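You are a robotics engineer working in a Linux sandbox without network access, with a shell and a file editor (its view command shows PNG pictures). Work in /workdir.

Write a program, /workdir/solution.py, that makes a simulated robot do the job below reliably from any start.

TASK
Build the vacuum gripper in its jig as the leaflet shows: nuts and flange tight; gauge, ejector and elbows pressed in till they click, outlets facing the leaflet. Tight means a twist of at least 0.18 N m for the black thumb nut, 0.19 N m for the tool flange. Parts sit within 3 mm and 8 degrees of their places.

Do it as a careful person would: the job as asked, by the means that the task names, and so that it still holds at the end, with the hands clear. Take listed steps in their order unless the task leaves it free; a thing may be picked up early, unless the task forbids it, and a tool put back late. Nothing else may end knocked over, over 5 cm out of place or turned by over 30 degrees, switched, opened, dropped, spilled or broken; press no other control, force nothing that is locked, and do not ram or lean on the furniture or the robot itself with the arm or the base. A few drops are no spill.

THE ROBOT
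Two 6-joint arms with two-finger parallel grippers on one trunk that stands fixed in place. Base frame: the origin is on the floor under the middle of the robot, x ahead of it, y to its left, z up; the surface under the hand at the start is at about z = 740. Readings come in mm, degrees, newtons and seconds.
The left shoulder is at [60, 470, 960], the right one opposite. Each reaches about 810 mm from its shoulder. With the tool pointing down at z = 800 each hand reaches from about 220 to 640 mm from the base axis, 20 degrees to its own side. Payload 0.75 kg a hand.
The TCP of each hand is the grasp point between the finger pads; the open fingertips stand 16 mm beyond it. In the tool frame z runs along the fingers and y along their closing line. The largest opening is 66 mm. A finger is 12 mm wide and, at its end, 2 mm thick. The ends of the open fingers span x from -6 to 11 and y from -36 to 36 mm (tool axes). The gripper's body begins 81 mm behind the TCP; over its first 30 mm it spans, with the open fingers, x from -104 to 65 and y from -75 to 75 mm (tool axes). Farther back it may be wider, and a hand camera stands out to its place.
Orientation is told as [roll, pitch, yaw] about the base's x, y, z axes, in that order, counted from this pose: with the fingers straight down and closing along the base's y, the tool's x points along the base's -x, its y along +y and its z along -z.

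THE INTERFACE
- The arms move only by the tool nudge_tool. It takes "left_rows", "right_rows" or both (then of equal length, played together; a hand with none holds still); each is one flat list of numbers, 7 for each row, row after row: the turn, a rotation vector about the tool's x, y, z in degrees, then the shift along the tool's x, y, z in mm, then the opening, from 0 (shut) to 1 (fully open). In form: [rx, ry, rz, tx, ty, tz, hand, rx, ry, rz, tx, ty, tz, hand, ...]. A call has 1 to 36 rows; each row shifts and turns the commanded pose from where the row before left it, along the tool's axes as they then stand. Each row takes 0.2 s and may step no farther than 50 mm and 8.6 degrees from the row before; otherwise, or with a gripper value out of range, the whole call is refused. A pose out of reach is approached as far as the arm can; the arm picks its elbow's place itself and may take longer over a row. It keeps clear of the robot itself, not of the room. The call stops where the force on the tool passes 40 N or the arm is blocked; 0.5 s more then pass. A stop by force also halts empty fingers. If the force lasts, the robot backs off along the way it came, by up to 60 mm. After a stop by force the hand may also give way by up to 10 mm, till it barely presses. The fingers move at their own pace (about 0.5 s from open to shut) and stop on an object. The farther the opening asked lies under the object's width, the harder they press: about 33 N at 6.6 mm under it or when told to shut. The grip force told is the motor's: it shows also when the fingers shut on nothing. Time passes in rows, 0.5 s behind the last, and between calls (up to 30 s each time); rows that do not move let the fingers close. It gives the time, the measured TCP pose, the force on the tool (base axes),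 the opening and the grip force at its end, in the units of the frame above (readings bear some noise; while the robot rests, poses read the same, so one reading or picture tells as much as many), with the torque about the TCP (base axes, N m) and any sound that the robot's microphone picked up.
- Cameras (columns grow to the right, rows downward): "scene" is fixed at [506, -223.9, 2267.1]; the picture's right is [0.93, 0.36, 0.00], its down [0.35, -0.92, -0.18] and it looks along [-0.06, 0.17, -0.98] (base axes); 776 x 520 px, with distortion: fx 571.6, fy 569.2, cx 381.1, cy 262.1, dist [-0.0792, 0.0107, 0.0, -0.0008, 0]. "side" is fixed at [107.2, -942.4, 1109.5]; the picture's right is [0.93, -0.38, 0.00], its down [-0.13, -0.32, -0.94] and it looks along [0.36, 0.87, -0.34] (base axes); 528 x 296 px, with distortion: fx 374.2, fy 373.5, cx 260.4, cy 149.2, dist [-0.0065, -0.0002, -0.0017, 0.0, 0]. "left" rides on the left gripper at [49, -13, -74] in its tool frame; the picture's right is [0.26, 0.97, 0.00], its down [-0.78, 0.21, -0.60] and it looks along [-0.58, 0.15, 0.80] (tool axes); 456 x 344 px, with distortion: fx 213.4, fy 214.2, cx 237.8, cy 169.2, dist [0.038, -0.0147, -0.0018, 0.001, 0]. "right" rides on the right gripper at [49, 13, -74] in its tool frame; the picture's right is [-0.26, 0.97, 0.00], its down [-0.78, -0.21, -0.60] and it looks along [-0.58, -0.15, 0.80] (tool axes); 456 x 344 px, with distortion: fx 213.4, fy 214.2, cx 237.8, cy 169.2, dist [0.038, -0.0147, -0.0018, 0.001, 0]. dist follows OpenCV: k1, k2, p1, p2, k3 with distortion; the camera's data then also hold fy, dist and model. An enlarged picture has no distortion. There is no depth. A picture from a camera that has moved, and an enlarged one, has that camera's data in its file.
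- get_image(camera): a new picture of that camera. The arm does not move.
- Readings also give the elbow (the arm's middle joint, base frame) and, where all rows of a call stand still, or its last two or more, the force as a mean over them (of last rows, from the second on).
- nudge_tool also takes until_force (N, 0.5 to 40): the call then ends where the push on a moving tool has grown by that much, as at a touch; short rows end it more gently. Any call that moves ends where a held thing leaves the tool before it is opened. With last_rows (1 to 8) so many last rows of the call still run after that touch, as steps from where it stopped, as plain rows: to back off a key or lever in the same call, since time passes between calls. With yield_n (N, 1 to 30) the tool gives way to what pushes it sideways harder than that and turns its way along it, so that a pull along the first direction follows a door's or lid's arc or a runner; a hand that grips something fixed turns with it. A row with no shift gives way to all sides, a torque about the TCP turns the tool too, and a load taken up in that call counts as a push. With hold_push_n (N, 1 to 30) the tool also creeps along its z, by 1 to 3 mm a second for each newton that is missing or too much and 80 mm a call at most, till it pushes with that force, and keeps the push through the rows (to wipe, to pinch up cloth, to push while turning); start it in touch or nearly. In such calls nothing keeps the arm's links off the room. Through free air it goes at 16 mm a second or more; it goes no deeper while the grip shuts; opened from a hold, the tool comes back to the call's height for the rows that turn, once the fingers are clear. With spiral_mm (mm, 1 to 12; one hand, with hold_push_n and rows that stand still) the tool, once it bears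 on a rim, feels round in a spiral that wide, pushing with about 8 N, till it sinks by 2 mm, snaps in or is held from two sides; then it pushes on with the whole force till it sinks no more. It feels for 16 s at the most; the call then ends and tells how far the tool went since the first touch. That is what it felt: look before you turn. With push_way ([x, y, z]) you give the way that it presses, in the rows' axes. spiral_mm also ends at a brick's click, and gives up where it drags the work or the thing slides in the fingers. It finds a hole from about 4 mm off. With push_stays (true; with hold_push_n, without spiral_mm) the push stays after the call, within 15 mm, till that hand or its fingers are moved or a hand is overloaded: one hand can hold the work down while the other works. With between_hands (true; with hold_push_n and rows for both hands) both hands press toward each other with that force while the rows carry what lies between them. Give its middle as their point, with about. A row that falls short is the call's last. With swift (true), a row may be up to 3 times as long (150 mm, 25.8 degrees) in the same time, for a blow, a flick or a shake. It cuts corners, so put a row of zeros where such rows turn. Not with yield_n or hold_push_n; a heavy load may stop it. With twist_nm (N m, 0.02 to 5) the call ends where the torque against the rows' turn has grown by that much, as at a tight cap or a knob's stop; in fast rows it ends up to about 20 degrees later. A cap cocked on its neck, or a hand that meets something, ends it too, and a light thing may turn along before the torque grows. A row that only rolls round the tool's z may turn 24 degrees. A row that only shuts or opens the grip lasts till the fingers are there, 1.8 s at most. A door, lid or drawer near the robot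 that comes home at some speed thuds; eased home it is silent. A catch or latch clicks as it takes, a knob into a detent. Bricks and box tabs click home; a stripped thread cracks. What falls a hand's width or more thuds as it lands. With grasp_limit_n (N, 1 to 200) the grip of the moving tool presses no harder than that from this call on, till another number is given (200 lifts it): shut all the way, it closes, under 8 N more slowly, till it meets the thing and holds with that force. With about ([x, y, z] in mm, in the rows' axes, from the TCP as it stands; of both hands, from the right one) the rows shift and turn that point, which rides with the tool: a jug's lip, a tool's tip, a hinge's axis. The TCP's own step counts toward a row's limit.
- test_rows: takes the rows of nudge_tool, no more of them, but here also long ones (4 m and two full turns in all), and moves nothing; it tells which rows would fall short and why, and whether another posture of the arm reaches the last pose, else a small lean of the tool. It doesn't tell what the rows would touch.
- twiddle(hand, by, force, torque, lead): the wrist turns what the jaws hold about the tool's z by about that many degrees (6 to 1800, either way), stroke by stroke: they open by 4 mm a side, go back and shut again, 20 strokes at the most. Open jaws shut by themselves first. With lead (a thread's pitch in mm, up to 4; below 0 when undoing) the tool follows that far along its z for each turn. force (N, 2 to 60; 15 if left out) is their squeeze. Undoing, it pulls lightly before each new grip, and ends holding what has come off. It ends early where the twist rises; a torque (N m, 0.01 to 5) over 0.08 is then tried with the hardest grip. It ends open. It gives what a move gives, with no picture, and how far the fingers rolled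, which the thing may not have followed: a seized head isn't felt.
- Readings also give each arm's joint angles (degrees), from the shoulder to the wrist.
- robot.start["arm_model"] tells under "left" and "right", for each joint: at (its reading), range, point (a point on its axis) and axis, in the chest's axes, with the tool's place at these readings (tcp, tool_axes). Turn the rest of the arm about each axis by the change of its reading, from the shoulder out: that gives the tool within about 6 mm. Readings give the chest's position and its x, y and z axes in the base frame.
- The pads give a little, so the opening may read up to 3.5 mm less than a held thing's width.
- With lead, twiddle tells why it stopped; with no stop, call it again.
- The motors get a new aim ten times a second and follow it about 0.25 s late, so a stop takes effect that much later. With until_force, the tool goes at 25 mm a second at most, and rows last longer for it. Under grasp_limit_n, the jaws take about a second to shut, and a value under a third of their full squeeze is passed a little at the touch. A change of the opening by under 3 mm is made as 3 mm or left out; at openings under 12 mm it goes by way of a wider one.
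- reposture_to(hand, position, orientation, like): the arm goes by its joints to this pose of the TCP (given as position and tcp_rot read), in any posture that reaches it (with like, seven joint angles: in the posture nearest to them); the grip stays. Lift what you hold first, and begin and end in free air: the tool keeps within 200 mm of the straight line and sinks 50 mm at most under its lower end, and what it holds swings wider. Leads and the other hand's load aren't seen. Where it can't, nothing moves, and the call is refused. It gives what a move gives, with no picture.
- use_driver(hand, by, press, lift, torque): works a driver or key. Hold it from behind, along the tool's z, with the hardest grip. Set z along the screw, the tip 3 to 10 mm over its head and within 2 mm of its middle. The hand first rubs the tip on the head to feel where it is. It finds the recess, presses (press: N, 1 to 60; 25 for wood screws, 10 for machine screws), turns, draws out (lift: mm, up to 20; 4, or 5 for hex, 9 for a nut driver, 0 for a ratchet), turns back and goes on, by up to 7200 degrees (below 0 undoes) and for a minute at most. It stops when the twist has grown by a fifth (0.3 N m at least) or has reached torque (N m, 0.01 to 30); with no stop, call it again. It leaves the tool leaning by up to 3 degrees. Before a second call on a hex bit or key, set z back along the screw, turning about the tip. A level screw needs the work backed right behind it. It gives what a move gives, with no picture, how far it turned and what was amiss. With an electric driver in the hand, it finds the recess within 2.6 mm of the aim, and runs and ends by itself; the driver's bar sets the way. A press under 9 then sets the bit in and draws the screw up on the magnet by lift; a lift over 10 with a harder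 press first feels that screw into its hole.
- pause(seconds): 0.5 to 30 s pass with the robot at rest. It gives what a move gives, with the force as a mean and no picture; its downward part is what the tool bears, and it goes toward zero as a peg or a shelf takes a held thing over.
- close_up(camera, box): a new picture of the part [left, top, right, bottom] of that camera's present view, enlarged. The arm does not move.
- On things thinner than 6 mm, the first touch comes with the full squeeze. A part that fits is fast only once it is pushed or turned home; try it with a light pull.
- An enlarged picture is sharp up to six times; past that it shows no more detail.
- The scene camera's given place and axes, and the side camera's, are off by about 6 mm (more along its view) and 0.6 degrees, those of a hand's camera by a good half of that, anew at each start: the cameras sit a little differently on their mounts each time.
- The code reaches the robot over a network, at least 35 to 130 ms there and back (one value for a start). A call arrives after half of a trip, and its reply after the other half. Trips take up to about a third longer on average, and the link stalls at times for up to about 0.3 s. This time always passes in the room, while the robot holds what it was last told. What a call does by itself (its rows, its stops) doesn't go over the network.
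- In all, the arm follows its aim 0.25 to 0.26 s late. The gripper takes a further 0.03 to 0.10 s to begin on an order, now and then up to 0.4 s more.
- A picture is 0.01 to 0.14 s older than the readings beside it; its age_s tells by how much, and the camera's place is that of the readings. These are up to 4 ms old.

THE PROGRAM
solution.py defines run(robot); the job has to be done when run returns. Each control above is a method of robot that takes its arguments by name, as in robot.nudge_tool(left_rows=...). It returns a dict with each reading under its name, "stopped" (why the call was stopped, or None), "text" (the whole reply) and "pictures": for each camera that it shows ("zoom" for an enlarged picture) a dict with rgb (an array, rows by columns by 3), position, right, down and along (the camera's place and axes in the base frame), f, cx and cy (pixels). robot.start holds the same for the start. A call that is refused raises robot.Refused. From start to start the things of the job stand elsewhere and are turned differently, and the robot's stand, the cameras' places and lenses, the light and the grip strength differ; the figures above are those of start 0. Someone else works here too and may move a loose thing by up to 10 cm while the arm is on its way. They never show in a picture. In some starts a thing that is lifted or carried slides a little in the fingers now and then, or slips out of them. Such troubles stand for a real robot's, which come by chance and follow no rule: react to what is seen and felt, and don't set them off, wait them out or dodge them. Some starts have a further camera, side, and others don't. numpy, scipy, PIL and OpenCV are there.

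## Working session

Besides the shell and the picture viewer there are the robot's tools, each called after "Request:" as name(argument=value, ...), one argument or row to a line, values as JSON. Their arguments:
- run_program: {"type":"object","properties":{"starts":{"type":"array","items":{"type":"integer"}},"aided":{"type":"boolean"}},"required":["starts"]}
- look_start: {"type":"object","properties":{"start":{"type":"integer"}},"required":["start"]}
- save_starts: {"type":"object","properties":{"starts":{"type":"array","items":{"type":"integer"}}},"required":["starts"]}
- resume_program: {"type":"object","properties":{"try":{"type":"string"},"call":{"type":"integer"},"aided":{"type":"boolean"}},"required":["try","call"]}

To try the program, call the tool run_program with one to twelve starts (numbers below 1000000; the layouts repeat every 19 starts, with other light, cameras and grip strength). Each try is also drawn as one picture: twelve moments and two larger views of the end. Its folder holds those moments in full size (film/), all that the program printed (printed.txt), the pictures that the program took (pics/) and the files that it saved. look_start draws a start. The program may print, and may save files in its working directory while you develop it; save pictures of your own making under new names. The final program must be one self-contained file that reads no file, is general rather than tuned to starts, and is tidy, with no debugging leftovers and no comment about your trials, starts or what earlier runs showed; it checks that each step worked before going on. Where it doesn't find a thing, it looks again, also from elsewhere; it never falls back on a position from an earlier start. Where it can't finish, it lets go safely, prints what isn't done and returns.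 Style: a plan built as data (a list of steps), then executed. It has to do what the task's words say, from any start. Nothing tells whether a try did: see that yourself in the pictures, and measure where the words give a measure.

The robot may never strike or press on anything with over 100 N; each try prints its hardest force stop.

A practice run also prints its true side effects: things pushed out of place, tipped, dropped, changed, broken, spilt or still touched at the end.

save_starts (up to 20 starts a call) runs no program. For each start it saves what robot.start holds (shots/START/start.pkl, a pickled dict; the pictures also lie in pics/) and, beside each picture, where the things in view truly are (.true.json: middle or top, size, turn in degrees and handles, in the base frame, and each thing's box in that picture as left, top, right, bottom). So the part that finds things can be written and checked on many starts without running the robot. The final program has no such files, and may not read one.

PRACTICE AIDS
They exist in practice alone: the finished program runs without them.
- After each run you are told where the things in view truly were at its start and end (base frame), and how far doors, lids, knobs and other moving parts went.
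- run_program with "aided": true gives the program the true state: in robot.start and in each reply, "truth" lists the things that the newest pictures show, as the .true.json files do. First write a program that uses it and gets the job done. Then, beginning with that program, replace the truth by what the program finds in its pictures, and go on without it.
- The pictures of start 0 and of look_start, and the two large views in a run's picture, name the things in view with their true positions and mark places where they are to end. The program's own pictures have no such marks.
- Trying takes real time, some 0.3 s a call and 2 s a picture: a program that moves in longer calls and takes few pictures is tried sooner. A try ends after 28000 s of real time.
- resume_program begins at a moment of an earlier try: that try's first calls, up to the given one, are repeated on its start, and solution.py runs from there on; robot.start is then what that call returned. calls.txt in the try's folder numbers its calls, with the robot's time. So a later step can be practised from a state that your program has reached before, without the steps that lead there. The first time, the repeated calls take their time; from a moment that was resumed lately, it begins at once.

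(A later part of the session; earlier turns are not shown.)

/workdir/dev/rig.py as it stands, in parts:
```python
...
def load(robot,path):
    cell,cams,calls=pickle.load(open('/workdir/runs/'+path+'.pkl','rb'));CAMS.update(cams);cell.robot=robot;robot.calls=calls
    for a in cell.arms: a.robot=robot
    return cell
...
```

```bash
cd /workdir; ls runs | tail -5; cut -c1-220 runs/030_start9/out.txt | sed -n 1,400p | grep -v '^    #.* inspect' | head -230
```

```text
027_start0
028_start0
029_start0
030_start0
030_start9
STEP 0 look round  call 0 t 0 real 0
  survey c16 jig(476,58) hol(495,-288) bar(572,31) lea(823,172) plu(433,457) plu(412,303) plu(587,393) eje(303,-396/89) plu(372,135) gau(382,-57) fla(672,-106) spr(661,125) spr(575,265) nut(722,-286) spr(538,565) elb(310
  cal left 11 [-1.4  0.1 -0.1  1.6 -0.4 -0.2  9.8 14.  -1.7 -0.7 -1.4  4.8 -0.1 -0.   0.1 -0.2 -0. ] res 2.9
  cal right 10 [ -0.2   0.5  -0.4  -2.7  -1.7   0.1 -11.1  17.2  -0.3   0.5   0.9   4.3  -0.1   0.1  -0.1  -0.1  -0.2] res 2.4
STEP 1 make room  call 60 t 106 real 104
STEP 2 place the plunger at -45 mm  call 60 t 106 real 107
  hop c60 plunger left g47 lean 22/22 from [373. 135.   0.] to [475.  13.   8.] yaw -90
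    #0 measure plunger 0.84 n200 [ 0.8 -0.5 -0.5  0.1 -0.3 -0.4]
    lower c71 n3 reach_for left -0.1 [ 0.3 -0.4  0.1 -0.5  0.   0.3] F[-2.5  2.4  1.6] M[-0.09 -0.01  0.06] w24.4
    held [-0.1  1.5  0.1  1.   0.2  0.6] w8.9
    held [-0.1  1.2  0.1  0.9  0.2  0.6] w8.9
    #3 locate work 0.66 n105 [-0.5 -0.7  0.3  0.3  0.1  0.3]
    lower c99 n16 insert left 3.0 [-2.4  1.2 -3.   0.3  0.3 -0. ] F[ 3.2 -3.6  7.7] M[ 0.18 -0.06 -0.04] w8.9
    #4 locate work 0.59 n133 [-0.4 -1.4  0.7  0.4  0.2  0.6]
    #5 confirm plunger 0.79 n193 [ 0.9  0.3 -0.  -0.4 -0.5 -0.5]
STEP 3 place the plunger at +45 mm  call 104 t 165 real 146
  hop c104 plunger left g0 lean 0/0 from [433. 457.   0.] to [477. 103.   8.] yaw 89
    #6 measure plunger 0.78 n146 [ 1.5 -1.9 -1.1 -0.2 -0.3 -0.2]
    lower c111 n2 reach_for left 0.1 [ 1.3 -0.2 -0.1 -0.  -0.3 -0.2] F[ 0.3 -0.6  2.9] M[-0.04  0.11 -0.03] w23.8
    held [-1.6 -1.  -0.9 -0.3  0.6  0.4] w8.9
    held [-1.7 -0.7 -0.3  0.2  0.7  0.3] w8.9
    #9 locate work 0.82 n39 [ 0.3  0.2 -1.9  0.1 -0.2 -0.1]
    lower c144 n16 insert left 4.8 [-1.7  0.3 -4.8  0.   0.3 -0.3] F[-4.9  4.2  8.3] M[-0.11  0.04  0.06] w8.9
    #10 locate work 0.81 n80 [ 0.1  0.5 -1.3 -0.  -0.2  0.1]
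    #11 confirm plunger 0.71 n140 [ 0.2 -0.3  1.4  0.2 -0.2 -0.1]
STEP 4 place the plunger at -135 mm  call 149 t 210 real 187
  hop c149 plunger left g52 lean 45/45 from [413. 303.   0.] to [474. -77.   8.] yaw 89
    #12 measure plunger 0.76 n178 [ 0.7 -0.3 -1.5  0.2 -0.3 -0.4]
    lower c158 n3 reach_for left -1.4 [ 0.3  0.1  1.4 -0.2  0.  -0.1] F[-1.1 -0.3  2.6] M[0.   0.02 0.13] w23.8
    held [-0.4 -0.3  2.3 -0.3  0.1  0.1] w8.9
    held [-0.5 -0.2  2.2 -0.2  0.2  0.1] w8.9
    #15 locate work 0.00 n0 [0. 0. 0. 0. 0. 0.]
    lower c184 n15 insert left 2.7 [-1.   2.2 -2.7  0.4  0.2  0.2] F[-1.1 -1.9  7.1] M[ 0.2  -0.03  0.08] w8.9
    #16 locate work 0.88 n32 [-0.2 -0.8 -1.1  0.2 -0.2  0.1]
    #17 confirm plunger 0.72 n152 [ 0.8 -0.9  1.2 -0.3  0.1 -0.4]
STEP 5 place the plunger at +135 mm  call 189 t 256 real 225
  hop c189 plunger left g33 lean 0/0 from [587. 393.   0.] to [478. 193.   8.] yaw 179
    #18 measure plunger 0.86 n153 [-0.6 -0.9 -0.   0.  -0.2  0.2]
    lower c198 n2 reach_for left 0.3 [ 1.7  0.1 -0.3 -0.2 -0.4  0.3] F[-7.1  0.8  0.6] M[ 0.02 -0.07 -0.1 ] w23.8
    held [-1.1 -0.2  0.5 -0.   0.6  0.1] w8.6
    held [-1.2 -0.3  0.5  0.4  0.8 -0. ] w8.6
    #21 locate work 0.75 n40 [ 0.1 -0.4 -1.2 -0.4  0.4 -0.1]
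    lower c225 n16 insert left 4.2 [-1.   0.8 -4.2  0.4 -0.  -0. ] F[-3.   1.2 10.7] M[0.32 0.09 0.06] w8.6
    #22 locate work 0.81 n52 [ 0.3 -0.2 -1.9 -0.3 -0.1  0. ]
    #23 confirm plunger 0.81 n134 [ 0.1  0.4  1.9 -0.5  0.2  0.7]
STEP 6 place the spring at -45 mm  call 230 t 307 real 268
  hop c230 spring left g4 lean 22/22 from [599. 331.  -1.] to [475.  13.  51.] yaw 164
    #24 measure spring 0.95 n198 [-2.1 -1.7  0.3 -0.   0.   0. ]
    lower c241 n3 reach_for left -0.6 [ 2.2  0.6  0.6  0.1 -0.4  0.2] F[-7.5  0.4  2.2] M[0.   0.12 0.03] w34.6
    held [ 0.4  0.2  1.5 -0.1  0.2 -0.3] w20.1
    held [ 0.4  0.1  1.4 -0.4  0.1 -0.3] w20.1
    #27 locate work 0.85 n99 [-0.1 -0.3  0.5  0.3  0.3  0.1]
    lower c282 n24 insert left -0.1 [-0.3  0.3  0.1 -0.2  0.4 -0.2] F[ 2.2 -1.6  2.6] M[ 0.08  0.11 -0.03] w20.1
    #28 locate work 0.86 n110 [-0.1 -1.1  0.5  0.3  0.2  0.1]
    #29 confirm spring 0.85 n124 [-0.  -0.3  0.6 -0.4 -0.4 -0. ]
STEP 7 place the spring at +45 mm  call 287 t 372 real 325
  hop c287 spring left g0 lean 0/0 from [538. 566.  -1.] to [477. 103.  51.] yaw 89
    #30 measure spring 0.95 n226 [-1.2 -2.3 -0.7  0.   0.1 -0. ]
    lower c301 n4 reach_for left -3.6 [ 2.   0.   3.6  0.1 -0.4  0.1] F[-4.6 -0.3  1.9] M[-0.01 -0.1  -0.06] w35.0
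    held [ 0.2  0.6 -0.   0.5 -0.7  0. ] w19.8
    held [ 0.2  0.6  0.2  0.7 -0.8  0.1] w19.8
    #33 locate work 0.94 n53 [ 0.4  0.4 -0.7 -0.1 -0.2  0.3]
    lower c326 n13 insert left 35.7 [ -0.8   0.7 -35.7  -0.4   0.5  -0.1] F[ 3.3 -1.7  9.8] M[0.2  0.13 0.  ] w19.8
    held [ 0.5  0.7  0.3  0.9 -1.8  0.1] w19.8
    #35 locate work 0.91 n55 [-0.   0.5 -0.8 -0.1 -0.2  0.3]
    lower c357 n24 insert left 0.2 [-0.3  0.5 -0.2  0.4 -0.3 -0. ] F[-5.   3.4  2. ] M[0.11 0.01 0.02] w19.8
    #36 locate work 0.82 n87 [ 0.3  0.4 -0.3  0.1 -0.3  0.1]
    #37 confirm spring 0.77 n181 [-0.  -0.1  1.3  1.9  0.7  0. ]
STEP 8 place the spring at -135 mm  call 362 t 444 real 388
  hop c362 spring left g5 lean 33/33 from [575. 266.  -1.] to [474. -77.  51.] yaw -60
    #38 measure spring 0.81 n334 [-1.8 -2.9  0.9  0.2 -0.4  0. ]
    lower c371 n3 reach_for left -1.0 [-1.5 -0.   1.  -0.4  0.6 -0.4] F[-5.9  0.8  1.4] M[-0.04  0.11  0.06] w34.6
    held [-1.3  0.2  2.1 -0.5  2.7  0.2] w20.1
    held [-1.8  0.1  1.7 -0.9  4.8  0.2] w20.1
    #42 locate work 0.81 n31 [ 0.7 -1.6  0.1  0.3 -0.2  0.1]
    lower c410 n25 insert left -2.1 [ 1.2 -1.1  2.1 -0.7  0.4 -0.3] F[-2.5  4.2  2. ] M[-0.02 -0.03  0.  ] w20.1
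    #43 locate work 0.82 n78 [ 0.3 -2.   1.  -0.1 -0.   0.2]
    #44 confirm spring 0.85 n270 [ 0.6 -1.6  0.5  0.4 -0.2  0. ]
STEP 9 place the spring at +135 mm  call 415 t 498 real 429
  hop c415 spring left g5 lean 33/33 from [662. 125.  -1.] to [478. 193.  51.] yaw 29
    #45 measure spring 0.80 n353 [-0.3 -1.6  1.5 -0.1 -0.1  0. ]
    lower c427 n3 reach_for left -1.5 [-0.2  0.7  1.5  0.4 -0.1  0.2] F[-9.1  4.2  3.2] M[0.09 0.1  0.06] w35.0
    held [-1.6  0.1  3.6  0.1 -2.2  0.3] w18.8
    held [-2.5 -0.1  4.1 -0.4 -4.   0.2] w18.8
    #50 locate work 0.88 n34 [ 1.   1.1 -0.8 -0.5  0.1 -0.1]
    lower c467 n24 insert left -0.3 [-1.1 -0.4  0.3 -0.  -0.  -0.5] F[-4.5  3.9  2.1] M[0.03 0.15 0.04] w18.8
    #51 locate work 0.70 n70 [ 0.9  0.2 -0.7 -0.2 -0.1 -0.7]
    #52 confirm spring 0.87 n311 [ 0.4  0.   1.5  1.  -2.2  0. ]
STEP 10 place the bar at +0 mm  call 472 t 548 real 473
  pull left 12 [573.  31.   0.] [593. 230.  -0.]
    #53 measure bar 0.99 n105 [-0.5  1.7  0.5  0.1  0.1 -0.1]
    lower c480 n3 reach_for left -0.7 [ 2.1 -1.5  0.7 -0.1 -0.5 -0.1] F[-11.    4.8   2.4] M[0.01 0.08 0.  ] w53.8
    lower c488 n3 pull left 4.1 [ 1.1  2.  -4.1 -0.8  0.1  0.2] F[-1.7  0.4  5.6] M[-0.29  0.22 -0.37] w39.6
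  hop c491 bar left g2 lean 12/12 from [593. 232.   1.] to [476.  58.  68.] yaw 0
    #54 measure bar 1.00 n256 [-1.9 -2.8  0.7 -0.2  0.1 -0.3]
    lower c503 n5 reach_for left -4.3 [ 2.7 -0.9  4.3 -0.5 -0.6  0.1] F[-11.8   4.6   2.4] M[-0.03 -0.01  0.11] w53.8
    held [ 0.1 -0.2 -0.  -0.2 -0.1 -0.1] w39.9
    held [ 0.1 -0.2 -0.1 -0.2 -0.3 -0. ] w39.9
    #57 locate work 1.00 n10 [ 0.1 -0.   0.  -0.  -0.   0.1]
    lower c530 n13 insert left 21.2 [ -1.    1.  -21.2   0.1   0.6  -0.1] F[ 7.2 -5.7  6.4] M[0.3  0.01 0.15] w39.9
    held [ 0.1 -0.1 -0.1 -0.  -0.2 -0.1] w39.9
    #59 locate work 1.00 n9 [-0.6  0.5  0.2  0.1  0.   0.1]
    lower c542 n4 insert left 40.9 [ -0.2   0.8 -40.9   0.3   0.3  -0.2] F[-10.6   9.2  -4.4] M[0.04 0.04 0.06] w39.9
    held [ 0.1 -0.2 -0.1 -0.  -0.2 -0.1] w39.9
    lower c556 n6 insert left 37.1 [ -1.    1.4 -37.1   0.1   0.4  -0. ] F[ 8.6 -7.7  5.7] M[0.27 0.13 0.  ] w39.9
    held [ 0.1 -0.1 -0.1 -0.  -0.1 -0. ] w39.9
    lower c575 n12 insert left 33.2 [ -0.6   1.3 -33.2   0.3   0.4  -0.1] F[0.1 1.  7.6] M[-0.02 -0.09 -0.09] w39.9
    held [ 0.1  0.9 -0.1  4.9 -0.2  0.1] w39.9
    lower c608 n25 insert left 3.1 [-1.3  1.6 -3.1  0.5  0.5 -0.2] F[ 5.5 -5.2  9.6] M[ 0.21  0.16 -0.14] w39.9
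    #63 locate work 0.84 n31 [ 0.3 -0.3  0.7 -0.2 -0.  -0. ]
    #64 confirm bar 1.00 n233 [ 0.6  0.9  0.8 -0.2  0.3  0.2]
STEP 11 place the nut at -45 mm  call 613 t 673 real 599
  hop c613 nut left g3 lean 22/22 from [358.  24.   0.] to [475.  13.  97.] yaw -45
    #65 measure nut 0.81 n268 [ 1.1  0.7  0.4 -0.  -0.   0. ]
    lower c623 n3 reach_for left 0.2 [-0.3 -0.4 -0.2 -0.2 -0.1  0. ] F[-4.4  4.7  4.1] M[0.04 0.06 0.  ] w41.9
    held [ 1.4  0.2 -0.   0.4 -0.4  0.2] w26.7
    held [ 1.6  0.3 -0.2  0.6 -0.7  0.2] w26.7
    #68 locate work 0.88 n128 [ 0.1  0.1  0.7  0.  -0.3  0.2]
    lower c647 n13 insert left 2.7 [-0.2  0.7 -2.7 -0.1  0.5 -0.3] F[-0.5  0.5  6.2] M[-0.19 -0.08 -0.08] w26.7
    #69 locate work 0.88 n162 [ 0.2 -0.6  0.7  0.  -0.2  0.1]
    #70 confirm nut 0.79 n266 [-0.5  0.1  0.7 -0.1 -0.1 -0. ]
STEP 12 tighten the nut at -45 mm  call 652 t 712 real 628
    #71 locate work 0.94 n173 [-0.2 -0.7  0.3  0.1 -0.6  0. ]
    [845 nudge_tool] stopped in row 8 (left hand): the torque grew by the amount asked; the commanded pose is now the measured one
    screw left 22 120.0 total 2179 119:0.11 119:0.10 119:0.09 119:0.05 119:0.08 119:0.11 120:0.07 120:0.11 120:0.07 119:0.04 119:0.10 120:0.14 119:0.08 120:0.12 119:0.07 120:0.09 119:0.06 119:0.13 31s:-0.23 0.37 0.24 0.4
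    #72 locate work 0.90 n176 [-0.6 -0.6  0.6  0.1 -0.5 -0.3]
    #73 confirm nut 0.88 n259 [-0.5  1.2  0.9  0.3  0.2  0. ]
STEP 13 place the nut at +45 mm  call 853 t 1099 real 939
  hop c853 nut right g5 lean 33/33 from [ 343. -198.    0.] to [477. 103.  97.] yaw 59
    #74 measure nut 0.81 n269 [ 0.2  0.4  1.  -0.1 -0.   0. ]
    lower c864 n3 reach_for left 0.0 [ 0.1 -0.3 -0.   0.3  0.  -0.2] F[-5.4 -2.7  3.2] M[0.05 0.04 0.11] w41.9
    held [ 1.1  0.2 -1.  -0.1 -0.3 -0. ] w26.7
    held [ 1.5  0.1 -1.4 -0.1 -0.5 -0. ] w26.7
    #77 locate work 0.93 n92 [ 0.4  0.6  0.7  0.2 -0.2 -0.4]
    lower c893 n16 insert left 3.0 [-0.7 -0.9 -3.  -0.4  0.2  0. ] F[7.1 7.8 6.8] M[-0.1   0.06 -0.05] w26.7
    #78 locate work 0.83 n126 [ 0.4  0.5  0.5  0.3 -0.2 -0.2]
    #79 confirm nut 0.82 n268 [-0.3  0.1  0.2 -0.3 -0.  -0. ]
STEP 14 tighten the nut at +45 mm  call 898 t 1154 real 977
    #80 locate work 0.95 n119 [ 0.   0.5  0.3 -0.1 -0.4 -0.4]
    [963 nudge_tool] stopped in row 32 (left hand): the torque grew by the amount asked; the commanded pose is now the measured one
    screw left 0 325.0 total 2173 324:0.15 325:0.08 325:0.14 324:0.14 324:0.10 324:0.12 227s:-0.36 0.40 0.48
    #81 locate work 0.98 n113 [-0.9 -0.1  0.7 -0.1 -0.5  0.1]
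    #82 confirm nut 0.90 n248 [-0.4  0.2  1.5  0.3 -0.4  0. ]
STEP 15 place the nut at -135 mm  call 970 t 1356 real 1153
  hop c970 nut right g1 lean 12/12 from [ 378. -252.    0.] to [474. -77.  97.] yaw 14
    #83 measure nut 0.83 n246 [ 0.4  2.   0.6 -0.  -0.  -0. ]
    lower c982 n3 reach_for left 0.3 [-1.3 -1.5 -0.3 -0.4 -0.  -0.4] F[-2.9 -1.4  2.4] M[-0.08  0.06 -0.03] w41.9
    held [-1.2  0.3  0.4  0.1  0.3 -0.2] w26.4
    held [-1.3  0.2  0.4  0.   0.4 -0.1] w26.4
    #86 locate work 0.85 n121 [ 0.5  0.  -0.6  0.2 -0.   0.3]
    lower c1011 n14 insert left 4.4 [-1.1 -0.4 -4.4  0.4  0.6  0. ] F[ 0.5 -1.2 11. ] M[-0.4   0.11  0.03] w26.4
    #87 locate work 0.91 n160 [ 1.4  0.1 -0.4  0.2 -0.3  0.4]
    #88 confirm nut 0.87 n248 [-0.9 -0.3  1.8  0.   0.2  0. ]
STEP 16 tighten the nut at -135 mm  call 1016 t 1405 real 1194
    #89 locate work 0.98 n100 [ 0.8 -0.1 -0.2  0.5 -0.3  0.3]
    [1071 nudge_tool] stopped in row 4 (right hand): the torque grew by the amount asked; the commanded pose is now the measured one
    screw right 0 320.0 total 2178 319:0.14 319:0.12 319:0.09 320:0.07 319:0.08 320:0.10 262s:-0.41 0.45
    #90 locate work 0.92 n100 [ 0.  -0.1 -0.3  0.3 -0.5  0.2]
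    #91 confirm nut 0.85 n247 [-1.4 -0.5  2.4 -0.4  0.5 -0. ]
!!! tighten the nut at -135 mm: the nut is not home ['perform', 'tighten'] call 1077
  survey c1090 jig(476,58) hol(495,-288) lea(823,171) eje(303,-396/89) gau(382,-57) fla(672,-106) nut(722,-286) elb(310,-306/89) elb(593,-409/90)
    #92 locate work 0.93 n96 [ 0.3 -0.  -0.4  0.5 -0.4  0.3]
    [1103 nudge_tool] stopped in row 2 (right hand): the torque grew by the amount asked; the commanded pose is now the measured one
    screw right 0 325.0 total 361 361s:-0.41 0.43
    #93 locate work 0.92 n96 [ 0.2  0.1 -0.7  0.4 -0.4  0.2]
    #94 confirm nut 0.84 n248 [-1.1 -0.3  2.2  0.1  0.1  0. ]
!!! tighten the nut at -135 mm: the nut is not home ['perform', 'tighten'] call 1110
  survey c1123 jig(476,58) hol(495,-288) lea(823,171) eje(303,-396/89) gau(382,-57) fla(672,-106) nut(722,-286) elb(310,-306/89) elb(593,-409/90)
    #95 locate work 0.88 n95 [-0.2 -0.1 -0.8  0.5 -0.4  0.2]
    [1140 nudge_tool] stopped in row 2 (right hand): the torque grew by the amount asked; the commanded pose is now the measured one
    screw right 0 325.0 total 363 363s:-0.43 0.41
    #96 locate work 0.91 n101 [ 1.2  0.  -0.7  0.4 -0.4  0.4]
    #97 confirm nut 0.83 n248 [-1.1 -0.5  2.1  0.1  0.1  0. ]
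!!! tighten the nut at -135 mm: the nut is not home ['perform', 'tighten'] call 1146
  survey c1159 jig(476,58) hol(495,-288) lea(823,171) eje(303,-396/89) gau(382,-57) fla(672,-106) nut(722,-286) elb(310,-306/89) elb(593,-409/90)
    #98 locate work 0.90 n97 [ 1.  -0.1 -0.5  0.4 -0.5  0.5]
    [1174 nudge_tool] stopped in row 2 (right hand): the torque grew by the amount asked; the commanded pose is now the measured one
    screw right 0 325.0 total 363 363s:-0.43 0.43
    #99 locate work 0.91 n97 [ 1.2 -0.  -0.7  0.3 -0.5  0.4]
    #100 confirm nut 0.83 n248 [-1.1 -0.5  2.1  0.2  0.2  0. ]
!!! tighten the nut at -135 mm: the nut is not home ['perform', 'tighten'] call 1180
  survey c1193 jig(476,58) hol(495,-288) lea(823,171) eje(303,-396/89) gau(382,-57) fla(672,-106) nut(722,-286) elb(310,-306/89) elb(593,-409/90)
    #101 locate work 0.93 n98 [ 0.9 -0.  -0.7  0.5 -0.5  0.5]
    [1205 nudge_tool] stopped in row 3 (right hand): the torque grew by the amount asked; the commanded pose is now the measured one
    screw right 0 325.0 total 363 363s:-0.48 0.45
    #102 locate work 0.90 n101 [ 1.8 -0.  -0.8  0.3 -0.5  0.5]
    #103 confirm nut 0.84 n248 [-1.2 -0.5  2.1  0.1  0.2  0. ]
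!!! tighten the nut at -135 mm: the nut is not home ['perform', 'tighten'] call 1211
!!! Not done: tighten the nut at -135 mm; place the nut at +135 mm; tighten the nut at +135 mm; place the flange at +0 mm; tighten the flange at +0 mm; place the gauge at +90 mm; press the gauge at +90 mm; place the ejec
END call 1212 t 1784 real 1606
```

View /workdir/start0/pics/000_scene.png

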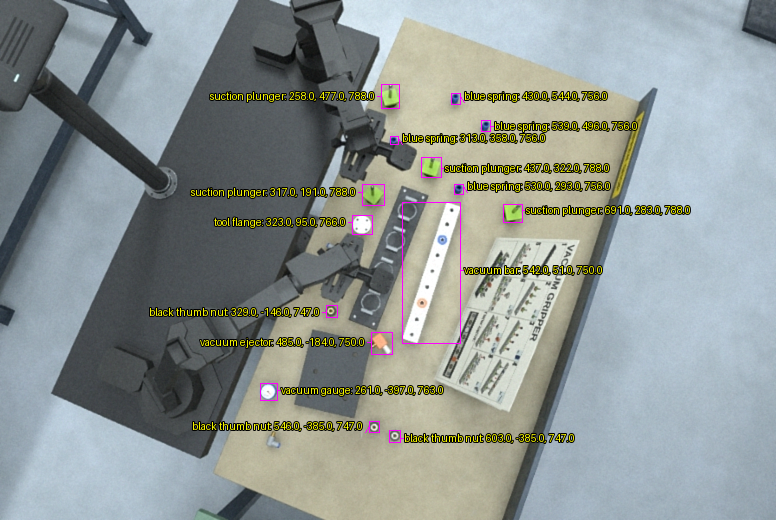

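```bash
cd /workdir; cat > dev/tr.py <<'E'
import sys,glob,pickle,numpy as np
np.set_printoptions(precision=1,suppress=True,linewidth=200)
d=glob.glob('/workdir/runs/%s*'%sys.argv[1])[0];tr=pickle.load(open(d+'/trace.pkl','rb'))
for a in sys.argv[2:]:
    lo,hi=map(int,a.split('-'));print('--',a)
    for t in tr:
        if lo<=t[0]<=hi:
            T=t[7] if t[7] is not None else t[6]
            print(t[0],t[3][:6],T[:3,3],'ax',np.degrees(T[:2,2]),'F',t[8][:3],'dq',t[4])
E
python3 dev/tr.py 030_start9 516-530 536-542 549-556 562-575 582-608 | cut -c1-150
```

```text
-- 516-530
516 settle [476.3  59.5 109.4] ax [-0.1 -0.4] F [ 2.6 -1.6 -2. ] dq [-0.1  1.3  0.6  0.5 -0.3 -0.1]
517 settle [475.6  58.6 109.1] ax [ 0.  -0.2] F [ 0.7 -0.5 -2. ] dq [ 0.   0.   0.1 -0.3 -0.2  0. ]
518 lower [475.7  58.3 107.6] ax [-0.1  0. ] F [ 2.6 -0.9 -1.4] dq [ 0.   0.2  0.2  0.  -0.4  0.3]
519 lower [475.9  58.1 106.9] ax [-0.1  0. ] F [ 0.7  0.3 -1.6] dq [ 0.   0.2  0.1  0.1 -0.3  0.1]
520 lower [476.   57.8 104.3] ax [-0.1  0.1] F [ 0.9  0.2 -1.7] dq [ 0.   0.1  0.2  0.1 -0.3  0.1]
521 lower [476.5  57.9 101.6] ax [-0.2  0.1] F [ 0.9 -1.1 -0.9] dq [ 0.   0.2  0.1  0.1 -0.2  0.1]
522 lower [475.2  58.9  97.5] ax [-0.1  0. ] F [ 2.1 -0.7 -1.8] dq [ 0.   0.1  0.2  0.  -0.2 -0. ]
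523 lower [474.4  59.8  93.1] ax [ 0.  -0.6] F [-10.3   9.2  -3.1] dq [ 0.   0.3 -0.   0.  -0.3 -0.2]
524 lower [474.7  59.5  89.3] ax [ 0.2 -0.8] F [-11.2  10.7  -4. ] dq [ 0.   0.3 -0.  -0.  -0.6 -0. ]
525 lower [477.4  57.2  89.3] ax [-0.5 -0.2] F [-2.3  2.8 -2.3] dq [ 0.   0.1  0.3 -0.  -0.8 -0. ]
526 lower [476.9  57.1  87.2] ax [-0.4 -0.2] F [-5.9  5.5 -1. ] dq [ 0.   0.   0.4 -0.  -0.3  0.3]
527 lower [477.3  57.3  86.3] ax [-0.4 -0.1] F [ 6.5 -5.2  5.7] dq [ 0.  -0.   0.5  0.2 -0.4  0.1]
528 lower [477.3  57.3  86.2] ax [-0.7  0.1] F [ 8.1 -6.4  5.7] dq [ 0.   0.1  0.3 -0.  -0.2  0.1]
529 lower [477.   57.4  86.3] ax [-0.6  0.1] F [-3.1  1.9  2.7] dq [ 0.   0.2 -0.   0.   0.2  0. ]
530 lower [477.1  57.4  86.2] ax [-0.6  0.2] F [ 7.2 -5.7  6.4] dq [ 0.   0.2  0.   0.   0.1 -0. ]
-- 536-542
536 settle [477.1  57.8 111.1] ax [-0.3 -0.1] F [ 13.9 -12.3  -6. ] dq [ 0.  -0.3  0.9  0.1 -0.6 -0. ]
537 settle [476.4  58.8 109.5] ax [-0.4  0. ] F [ 14.4 -12.9  -6. ] dq [-0.  -0.1  0.5 -0.2 -0.1  0.3]
538 settle [475.1  59.1 109.4] ax [-0.2 -0. ] F [ 11.5 -10.4  -7.5] dq [ 0.   0.   0.  -0.1  0.2  0.2]
539 lower [474.3  59.7 106.7] ax [-0.1 -0.1] F [ 8.  -6.8 -4.4] dq [ 0.   1.4  0.2  0.  -0.4 -0.4]
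540 lower [474.   59.6 106.7] ax [ 0. -0.] F [-5.1  3.9 -4.5] dq [ 0.   0.3 -0.   0.  -0.4  0.3]
541 lower [474.7  58.8 107.4] ax [-0.1  0.1] F [-11.3   9.8  -3.6] dq [ 0.   0.4 -0.6  0.1 -0.1  0.1]
542 lower [475.7  58.2 106.1] ax [-0.2  0.2] F [-10.6   9.2  -4.4] dq [ 0.   0.4 -0.2  0.1  0.   0. ]
-- 549-556
549 settle [474.5  61.1 107.9] ax [ 0.2 -0.7] F [-12.2  11.1  -4.8] dq [ 0.   0.2 -0.6 -0.   0.5 -0.5]
550 settle [476.5  59.2 108.7] ax [-0.  -0.5] F [-11.3   9.3  -3.7] dq [ 0.   0.2 -0.6 -0.  -0.2  0. ]
551 lower [477.8  58.1 106.9] ax [-0.2 -0.3] F [-8.5  8.3 -4. ] dq [ 0.   0.3  0.   0.  -0.2  0.3]
552 lower [478.5  57.8 104.4] ax [-0.3 -0.4] F [-10.4   8.2  -2.8] dq [ 0.   0.   0.7 -0.  -0.4  0.1]
553 lower [478.4  57.3 102.5] ax [-0.3 -0.2] F [ 6.6 -7.   3.8] dq [ 0.  -0.   0.5 -0.1 -0.2  0.1]
554 lower [478.3  57.2 102.5] ax [-0.3 -0.1] F [ 7.6 -7.2  3.9] dq [ 0.  -0.   0.5  0.  -0.2  0.1]
555 lower [478.   57.4 102.4] ax [-0.2 -0.1] F [ 8.4 -8.   5. ] dq [ 0.  -0.   0.4  0.1 -0.2  0. ]
556 lower [478.1  57.5 102.3] ax [-0.4 -0. ] F [ 8.6 -7.7  5.7] dq [ 0.  -0.   0.5  0.1 -0.3  0. ]
-- 562-575
562 settle [474.6  58.3 110.7] ax [0.1 0.4] F [ 12.4 -10.4  -4.8] dq [-0.3  0.   0.4 -0.1 -0.  -0.4]
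563 settle [474.2  59.3 109. ] ax [0.1 0.2] F [ 9.1 -7.6 -6.1] dq [-0.1  0.   0.2  0.5 -0.  -0.2]
564 lower [474.1  58.8 109.1] ax [-0.   0.2] F [ 2.7 -1.2 -6.7] dq [-0.1  0.   0.5  0.2 -0.7 -0.1]
565 lower [475.   57.3 108.8] ax [-0.5  0.2] F [ 8.1 -5.9 -5.2] dq [-0.1  0.   0.5  0.1 -0.6 -0. ]
566 lower [473.9  58.1 105.7] ax [-0.4 -0. ] F [10.  -9.2 -5.5] dq [ 0.   0.   0.4  0.1 -0.2  0.6]
567 lower [473.8  59.7 103.4] ax [-0.5 -0.4] F [-4.3  5.1 -1.7] dq [-0.   1.5  0.1  0.1 -0.1  0.1]
568 lower [474.2  59.4 103.2] ax [-0.6 -0.3] F [-4.7  5.4 -1.2] dq [-0.   0.3 -0.  -0.2 -0.2  0. ]
569 lower [474.7  58.9 102.4] ax [-0.7 -0.3] F [-7.4  6.6  0. ] dq [ 0.   0.3 -0.  -0.1 -0.1  0. ]
570 lower [474.9  58.6 102.4] ax [-0.7 -0.2] F [-0.2  0.2  1.9] dq [ 0.   0.3 -0.  -0.1 -0.   0. ]
571 lower [474.9  58.4 102.3] ax [-0.6 -0.1] F [0.4 0.1 4.4] dq [ 0.   0.2  0.  -0.1  0.1  0. ]
572 lower [474.5  58.2  98.8] ax [-0.6  0.1] F [ 3.5 -2.7  3. ] dq [ 0.   0.2  0.  -0.1  0.1  0. ]
573 lower [473.9  58.   98.8] ax [-0.4  0.1] F [-5.6  5.9  3.3] dq [ 0.   0.2 -0.   0.   0.  -0.2]
574 lower [474.7  57.7  98.5] ax [-0.6  0.2] F [ 4.3 -3.1  7. ] dq [ 0.   0.2 -0.   0.1 -0.  -0. ]
575 lower [474.5  57.7  98.5] ax [-0.4  0.2] F [0.1 1.  7.6] dq [ 0.   0.2 -0.   0.1  0.1 -0.1]
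-- 582-608
582 settle [475.1  61.2 110.1] ax [ 0.  -0.3] F [10.9 -9.6 -6.9] dq [ 0.   0.   0.1 -0.1 -0.3 -0. ]
583 settle [476.6  59.9 110.7] ax [-0.2  0. ] F [10.7 -9.9 -6.5] dq [ 0.   0.   0.2 -0.1 -0.4 -0. ]
584 lower [475.7  60.5 107.2] ax [-0.1  0. ] F [ 13.4 -10.7  -7.4] dq [-0.   0.   0.5 -0.1 -0.4  0.1]
585 lower [475.2  60.7 106.4] ax [-0.1  0.1] F [ 4.9 -3.8 -3.1] dq [-0.   1.4  0.1 -0.  -0.1  0.1]
586 lower [474.6  61.  105.8] ax [ 0.  -0.1] F [-10.6   8.6  -3.9] dq [ 0.   0.3 -0.5 -0.  -0.1  0.1]
587 lower [474.8  60.7 104.7] ax [ 0.1 -0.1] F [-10.3   9.3  -4. ] dq [ 0.   0.3 -0.1  0.  -0.2  0.1]
588 lower [475.8  59.7 102.5] ax [0.1 0. ] F [-11.    9.   -3.1] dq [ 0.   0.3  0.   0.  -0.2  0.1]
589 lower [477.2  58.5 101.2] ax [-0.3  0.4] F [ 2.  -3.2 -1.8] dq [-0.   0.1  0.5  0.1 -0.3  0.1]
590 lower [476.5  59.4  98.6] ax [-0.2  0.3] F [ 1.9 -2.6 -1.6] dq [-0.   0.   0.3  0.1  0.  -0.4]
591 lower [474.   61.9  94.7] ax [ 0.5 -0.5] F [-10.    8.1  -4.2] dq [-0.   0.2  0.1  0.   0.1  0.3]
592 lower [474.5  60.6  93.5] ax [ 0.4 -0.2] F [-8.2  5.7 -3. ] dq [-0.   0.3 -0.  -0.2 -0.6  0. ]
593 lower [477.2  59.3  92.4] ax [-0.3  0.1] F [ 1.8 -2.4 -1.9] dq [ 0.   0.1  0.4  0.  -0.7  0.2]
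594 lower [476.8  59.2  91.5] ax [-0.4  0.1] F [ 1.  -1.5 -1.5] dq [-0.   0.1  0.3 -0.  -0.   0.1]
595 lower [475.8  59.4  89.9] ax [-0.1  0.1] F [ 2.1 -2.  -0.8] dq [ 0.   0.1  0.2 -0.1  0.   0.1]
596 lower [474.4  60.4  86.9] ax [ 0.2 -0.1] F [-7.   5.1 -2.1] dq [ 0.   0.2  0.1  0.  -0.1  0.1]
597 lower [474.6  60.3  86.8] ax [ 0.2 -0.1] F [-7.7  4.9 -0.4] dq [ 0.   0.2  0.1  0.1 -0.4  0.1]
598 lower [475.2  59.4  86.5] ax [-0.1  0.1] F [-4.1  1.8  1.2] dq [ 0.   0.2  0.1  0.1 -0.3  0. ]
599 lower [475.5  60.   81.1] ax [-0.1 -0.1] F [ 0.  -2.3 -1.9] dq [ 0.   0.2  0.   0.1 -0.1 -0. ]
600 lower [474.7  61.1  76.4] ax [ 0.2 -0.4] F [-2.8  1.4 -1.9] dq [ 0.   0.3  0.  -0.  -0.1  0. ]
601 lower [474.3  61.1  73.3] ax [ 0.3 -0.5] F [-8.6  6.2 -1.9] dq [-0.   0.3 -0.  -0.  -0.3  0.1]
602 lower [475.1  60.8  71. ] ax [ 0.3 -0.5] F [-4.6  2.1 -2.7] dq [ 0.   0.3  0.  -0.  -0.4  0.2]
603 lower [476.1  59.5  69.4] ax [-0.1 -0.2] F [-0.4 -1.5 -0.9] dq [-0.   0.2  0.2 -0.  -0.4  0. ]
604 lower [476.   59.3  68.8] ax [-0.  -0.2] F [-6.3  4.2 -0.4] dq [ 0.   0.1  0.4 -0.  -0.4 -0.5]
605 lower [476.5  59.2  68.7] ax [-0.1 -0.1] F [ 1.7 -2.4  2.7] dq [ 0.   0.   0.4 -0.  -0.4  0. ]
606 lower [476.8  58.9  68.4] ax [-0.2  0.1] F [ 4.1 -4.2  7. ] dq [ 0.   0.   0.4 -0.  -0.3  0.3]
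607 lower [476.8  58.9  68.4] ax [-0.3  0.2] F [ 4.3 -4.3  8.2] dq [ 0.   0.1  0.3 -0.  -0.1  0.1]
608 lower [476.8  58.9  68.3] ax [-0.5  0.4] F [ 5.5 -5.2  9.6] dq [ 0.   0.1  0.2 -0.  -0.   0.1]
```

```bash
cd /workdir; grep -E 'STEP|lower.*insert|held|!!!|confirm' runs/030_start0/out.txt | sed -n 22,70p | cut -c1-170
```

```text
    #24 confirm plunger 0.85 n121 [ 0.3  1.   1.2  0.1 -0.2  0.6]
STEP 6 place the spring at -45 mm  call 243 t 309 real 276
    held [-0.4  0.2  2.   0.2  0.4 -0.1] w20.1
    held [-0.4  0.2  2.3  0.2  0.3 -0.2] w20.1
    lower c273 n7 insert left 51.3 [ -1.2   2.  -51.3   0.2   0.2  -0.1] F[ 4.3 -7.2  9.9] M[ 0.08  0.01 -0.09] w19.8
    held [ 0.1  0.   2.3 -0.2 -1.  -0.2] w19.8
    lower c286 n7 insert left 51.6 [ -0.9   0.2 -51.6   0.5   0.    0.2] F[-5.9  9.2  5.1] M[ 0.04 -0.19 -0.04] w19.8
    held [ 0.1  0.   2.4 -0.3 -1.2 -0.4] w19.8
    lower c300 n10 insert left 51.4 [ -0.2   1.  -51.4   0.4   0.5  -0. ] F[-3.5  4.   7.9] M[ 0.03 -0.12 -0.09] w19.8
    held [ 0.7  0.   2.3 -0.4 -2.8 -0.5] w19.8
    lower c331 n23 insert left -0.7 [ 1.  -0.1  0.7 -0.1  0.  -0.2] F[-3.2  4.5  2.2] M[ 0.08  0.06 -0.05] w19.8
    #34 confirm spring 1.00 n103 [-1.5 -0.2 -0.3  0.1 -1.3 -0. ]
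STEP 7 place the spring at +45 mm  call 336 t 393 real 358
    held [-0.4  0.2  0.8  0.3  0.2 -0.1] w19.5
    held [-0.5  0.3  0.7  0.3  0.2 -0.3] w19.5
    lower c389 n24 insert left -0.6 [ 0.1  0.3  0.6 -0.3  0.6  0. ] F[ 1.7 -0.4  2.2] M[ 0.11  0.03 -0.01] w18.9
    #40 confirm spring 0.95 n189 [ 0.8  0.3  1.6 -1.7 -0.7 -0. ]
STEP 8 place the spring at -135 mm  call 394 t 460 real 407
    held [ 0.7  0.2  1.7  0.3  0.5 -0.6] w18.6
    held [ 0.8  0.1  1.9  0.4  0.5 -0.5] w18.6
    lower c443 n25 insert left -0.2 [-0.4  0.2  0.2  0.  -0.   0.2] F[ 1.2 -0.3  3.3] M[ 0.14  0.06 -0.05] w18.6
    #46 confirm spring 0.81 n145 [ 0.8 -0.1  0.5  0.   0.  -0. ]
STEP 9 place the spring at +135 mm  call 448 t 521 real 459
    held [ 0.5 -0.   1.1 -0.1 -1.5  0.1] w18.9
    held [ 0.7 -0.1  0.8 -0.5 -1.5  0.2] w18.9
    lower c492 n25 insert left -0.8 [ 0.5 -0.7  0.8 -0.6 -0.  -0. ] F[-0.5  1.1  3. ] M[ 0.13  0.03 -0.12] w18.9
    #52 confirm spring 0.86 n184 [-0.2  0.8  3.  -2.1 -0.2 -0. ]
!!! place the spring at +135 mm: the spring does not sit in its place ['perform', 'place', 'confirm'] call 497
!!! place the spring at +135 mm: no spring was found ['perform', 'place'] call 514
!!! place the spring at +135 mm: no spring was found ['perform', 'place'] call 529
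!!! place the spring at +135 mm: no spring was found ['perform', 'place'] call 544
!!! place the spring at +135 mm: no spring was found ['perform', 'place'] call 559
!!! Not done: place the spring at +135 mm; place the bar at +0 mm; place the nut at -45 mm; tighten the nut at -45 mm; place the nut at +45 mm; tighten the nut at +45 mm;
```

```bash
cd /workdir; cat > /tmp/st.py <<'E'
import pickle,numpy as np,itertools
np.set_printoptions(precision=1,suppress=True,linewidth=200)
for r in ('030_start0','030_start9'):
    tr=pickle.load(open('/workdir/runs/%s/trace.pkl'%r,'rb'))
    for k,g in itertools.groupby(tr,key=lambda t:t[3]):
        g=list(g)
        if k=='lower' and len(g)>6 and g[0][7] is not None:
            z=np.array([t[7][2,3] for t in g]);F=np.array([t[8][2] for t in g])
            print(g[0][0],'z%.0f'%z[-1],' '.join('%d%s'%(round(f),'.' if d>-0.4 else '') for f,d in zip(F[1:],np.diff(z))))
E
python3 /tmp/st.py
```

```text
88 z8 2 1 2 2 2 1 1 1 0 3 3 4 6. 9. 10.
131 z8 -2 -2 2 0 0 0 2 3 1 4 6 10. 6 8. 12.
175 z8 1 2. 1 2 2 0 0 2 2. 3 3 4 3 4 6. 6. 8. 8. 10.
224 z8 1 2 2 2 3 2 1 1 3 6. 8. 4 10. 11.
267 z102 2 2 4 6. 7. 10.
280 z103 -1 -1 2 4. 8. 5.
291 z102 0 -3 -1 2. 4 5. 7. 9. 8.
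309 z50 -1 2 1 2 2 2 1 0 3. 3 2 2 2 2 2 2 3 3 3 2 2 2
366 z49 2 5. 2 2 3 3 3 2 4 6. 3 2 2 2 1 1 2 2 1 1 2 3 2
419 z49 1 2 1 3 2 2 2 2 3 3 2 2 2 2 2. 2 2 3 3 2 2 3 3 3
468 z50 0 1 2 1 2 2 2 2 2 2 1 2 2 2 3 2 3 3 2 2 2 2 2 3
84 z8 2 2 2 2 1 2 2 1 1 1 0 2 7. 8. 8.
129 z8 0 -1 2 1 -1 2 1 2. 2 1 2. 5 7. 8. 8.
170 z8 3 3 2 3 2 3 3 2 4 3 6 4. 5. 7.
210 z8 1 1 2 1 2 2 2 1 3 3 2 2 4 8. 11.
259 z51 0 2 2 2 2 1 1 0 2 2 2 2 2 2 3 1 3 2 1 2 3 2 3
314 z86 2. 0 2 1 2 1 2 3 2 7 9. 10.
334 z50 4 2. 2 1 0 0 2 3 2 2 2 2 3 2 1 0 2 1 3 2 2 2 2
386 z49 1 3 2. 1 0 2. 3 2 2 3 2 3 4 4 5 1 3 2 4. 4 2 3 1 2
444 z50 -2 1 2 2 1 3 3 3 3 2 2 2 3 1 4 3 2 2 3 3 2 2 2
518 z86 -2 -2 -1 -2 -3 -4 -2. -1 6 6. 3. 6.
564 z98 -5. -6 -2 -1. 0 2. 4. 3 3. 7. 8.
584 z68 -3 -4 -4 -3 -2 -2 -4 -3 -2 -2 -1 -2 0. 1. -2 -2 -2 -3 -1 0 3. 7. 8. 10.
635 z97 3 2 2 2 2 3 4 5. 7. 6. 6. 6.
878 z98 0 -1. 1 1. 1 2 3 2 0. 2 4 4. 7. 4. 7.
998 z98 1. 2 2 1. 4. 5. 4. 6 5 5. 6. 8. 11.
```

View /workdir/start0/pics/000_left.png

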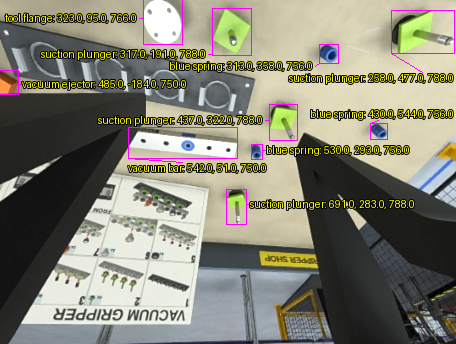

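```bash
cd /workdir; cat dev/dv.py | cut -c1-220; ls runs/030_start9 | head -40 | tr '\n' ' '; ls runs/030_start9/pics | wc -l; df -h /workdir | tail -1; du -sh runs
```

```text
import sys, glob, pickle, time
sys.path.insert(0,'/workdir/dev')
for _f in sorted(glob.glob('/workdir/src/*.py')): exec(compile(open(_f).read(),_f,'exec'))
from plt import grid, panel
np.set_printoptions(precision=2,suppress=True,linewidth=200)
def show(view,things,others=(),k=1.,crop=None,dots=True):
    im=view.rgb
    x0=y0=0
    if crop is not None:
        c=view.project(crop[0]);r=crop[1]*view.scale(np.array(crop[0]));x0,y0=c-r;k=crop[2]/(2*r)
        im=cv2.warpAffine(im,np.array([[k,0,(.5-x0)*k-.5],[0,k,(.5-y0)*k-.5]]),(crop[2],crop[2]),flags=cv2.INTER_CUBIC)
    else: im=cv2.resize(im,None,fx=k,fy=k,interpolation=cv2.INTER_CUBIC if k>=1 else cv2.INTER_AREA)
    im=np.ascontiguousarray(im)
    for t in things:
        line=outline(view,t,[o for o in list(things)+list(others) if o is not t])
        if not len(line.points): continue
        off,ok=match_edges(view,line,2.)
        for (u,v),g in zip(line.pixels,ok&(abs(off)<1.2)):
            cv2.circle(im,(int(round(((u-x0+.5)*k-.5)*4)),int(round(((v-y0+.5)*k-.5)*4))),3,(0,255,0) if g else (255,0,0),-1,cv2.LINE_AA,2)
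    return im
def label(im,t):
    im=np.ascontiguousarray(im);cv2.putText(im,t,(3,13),0,.42,(0,0,0),3);cv2.putText(im,t,(3,13),0,.42,(255,255,0),1);return im
calls.txt ck0.pkl ck1.pkl ck10.pkl ck11.pkl ck12.pkl ck13.pkl ck14.pkl ck15.pkl ck16.pkl ck2.pkl ck3.pkl ck4.pkl ck5.pkl ck6.pkl ck7.pkl ck8.pkl ck9.pkl film film.png out.txt ov pics printed.txt scan1090.pkl scan1123.pkl scan1159.pkl scan1193.pkl scan16.pkl solution.py start.pkl trace.pkl 370
/dev/vda        252G  3.8G   78G   5% /
1.9G	runs
```

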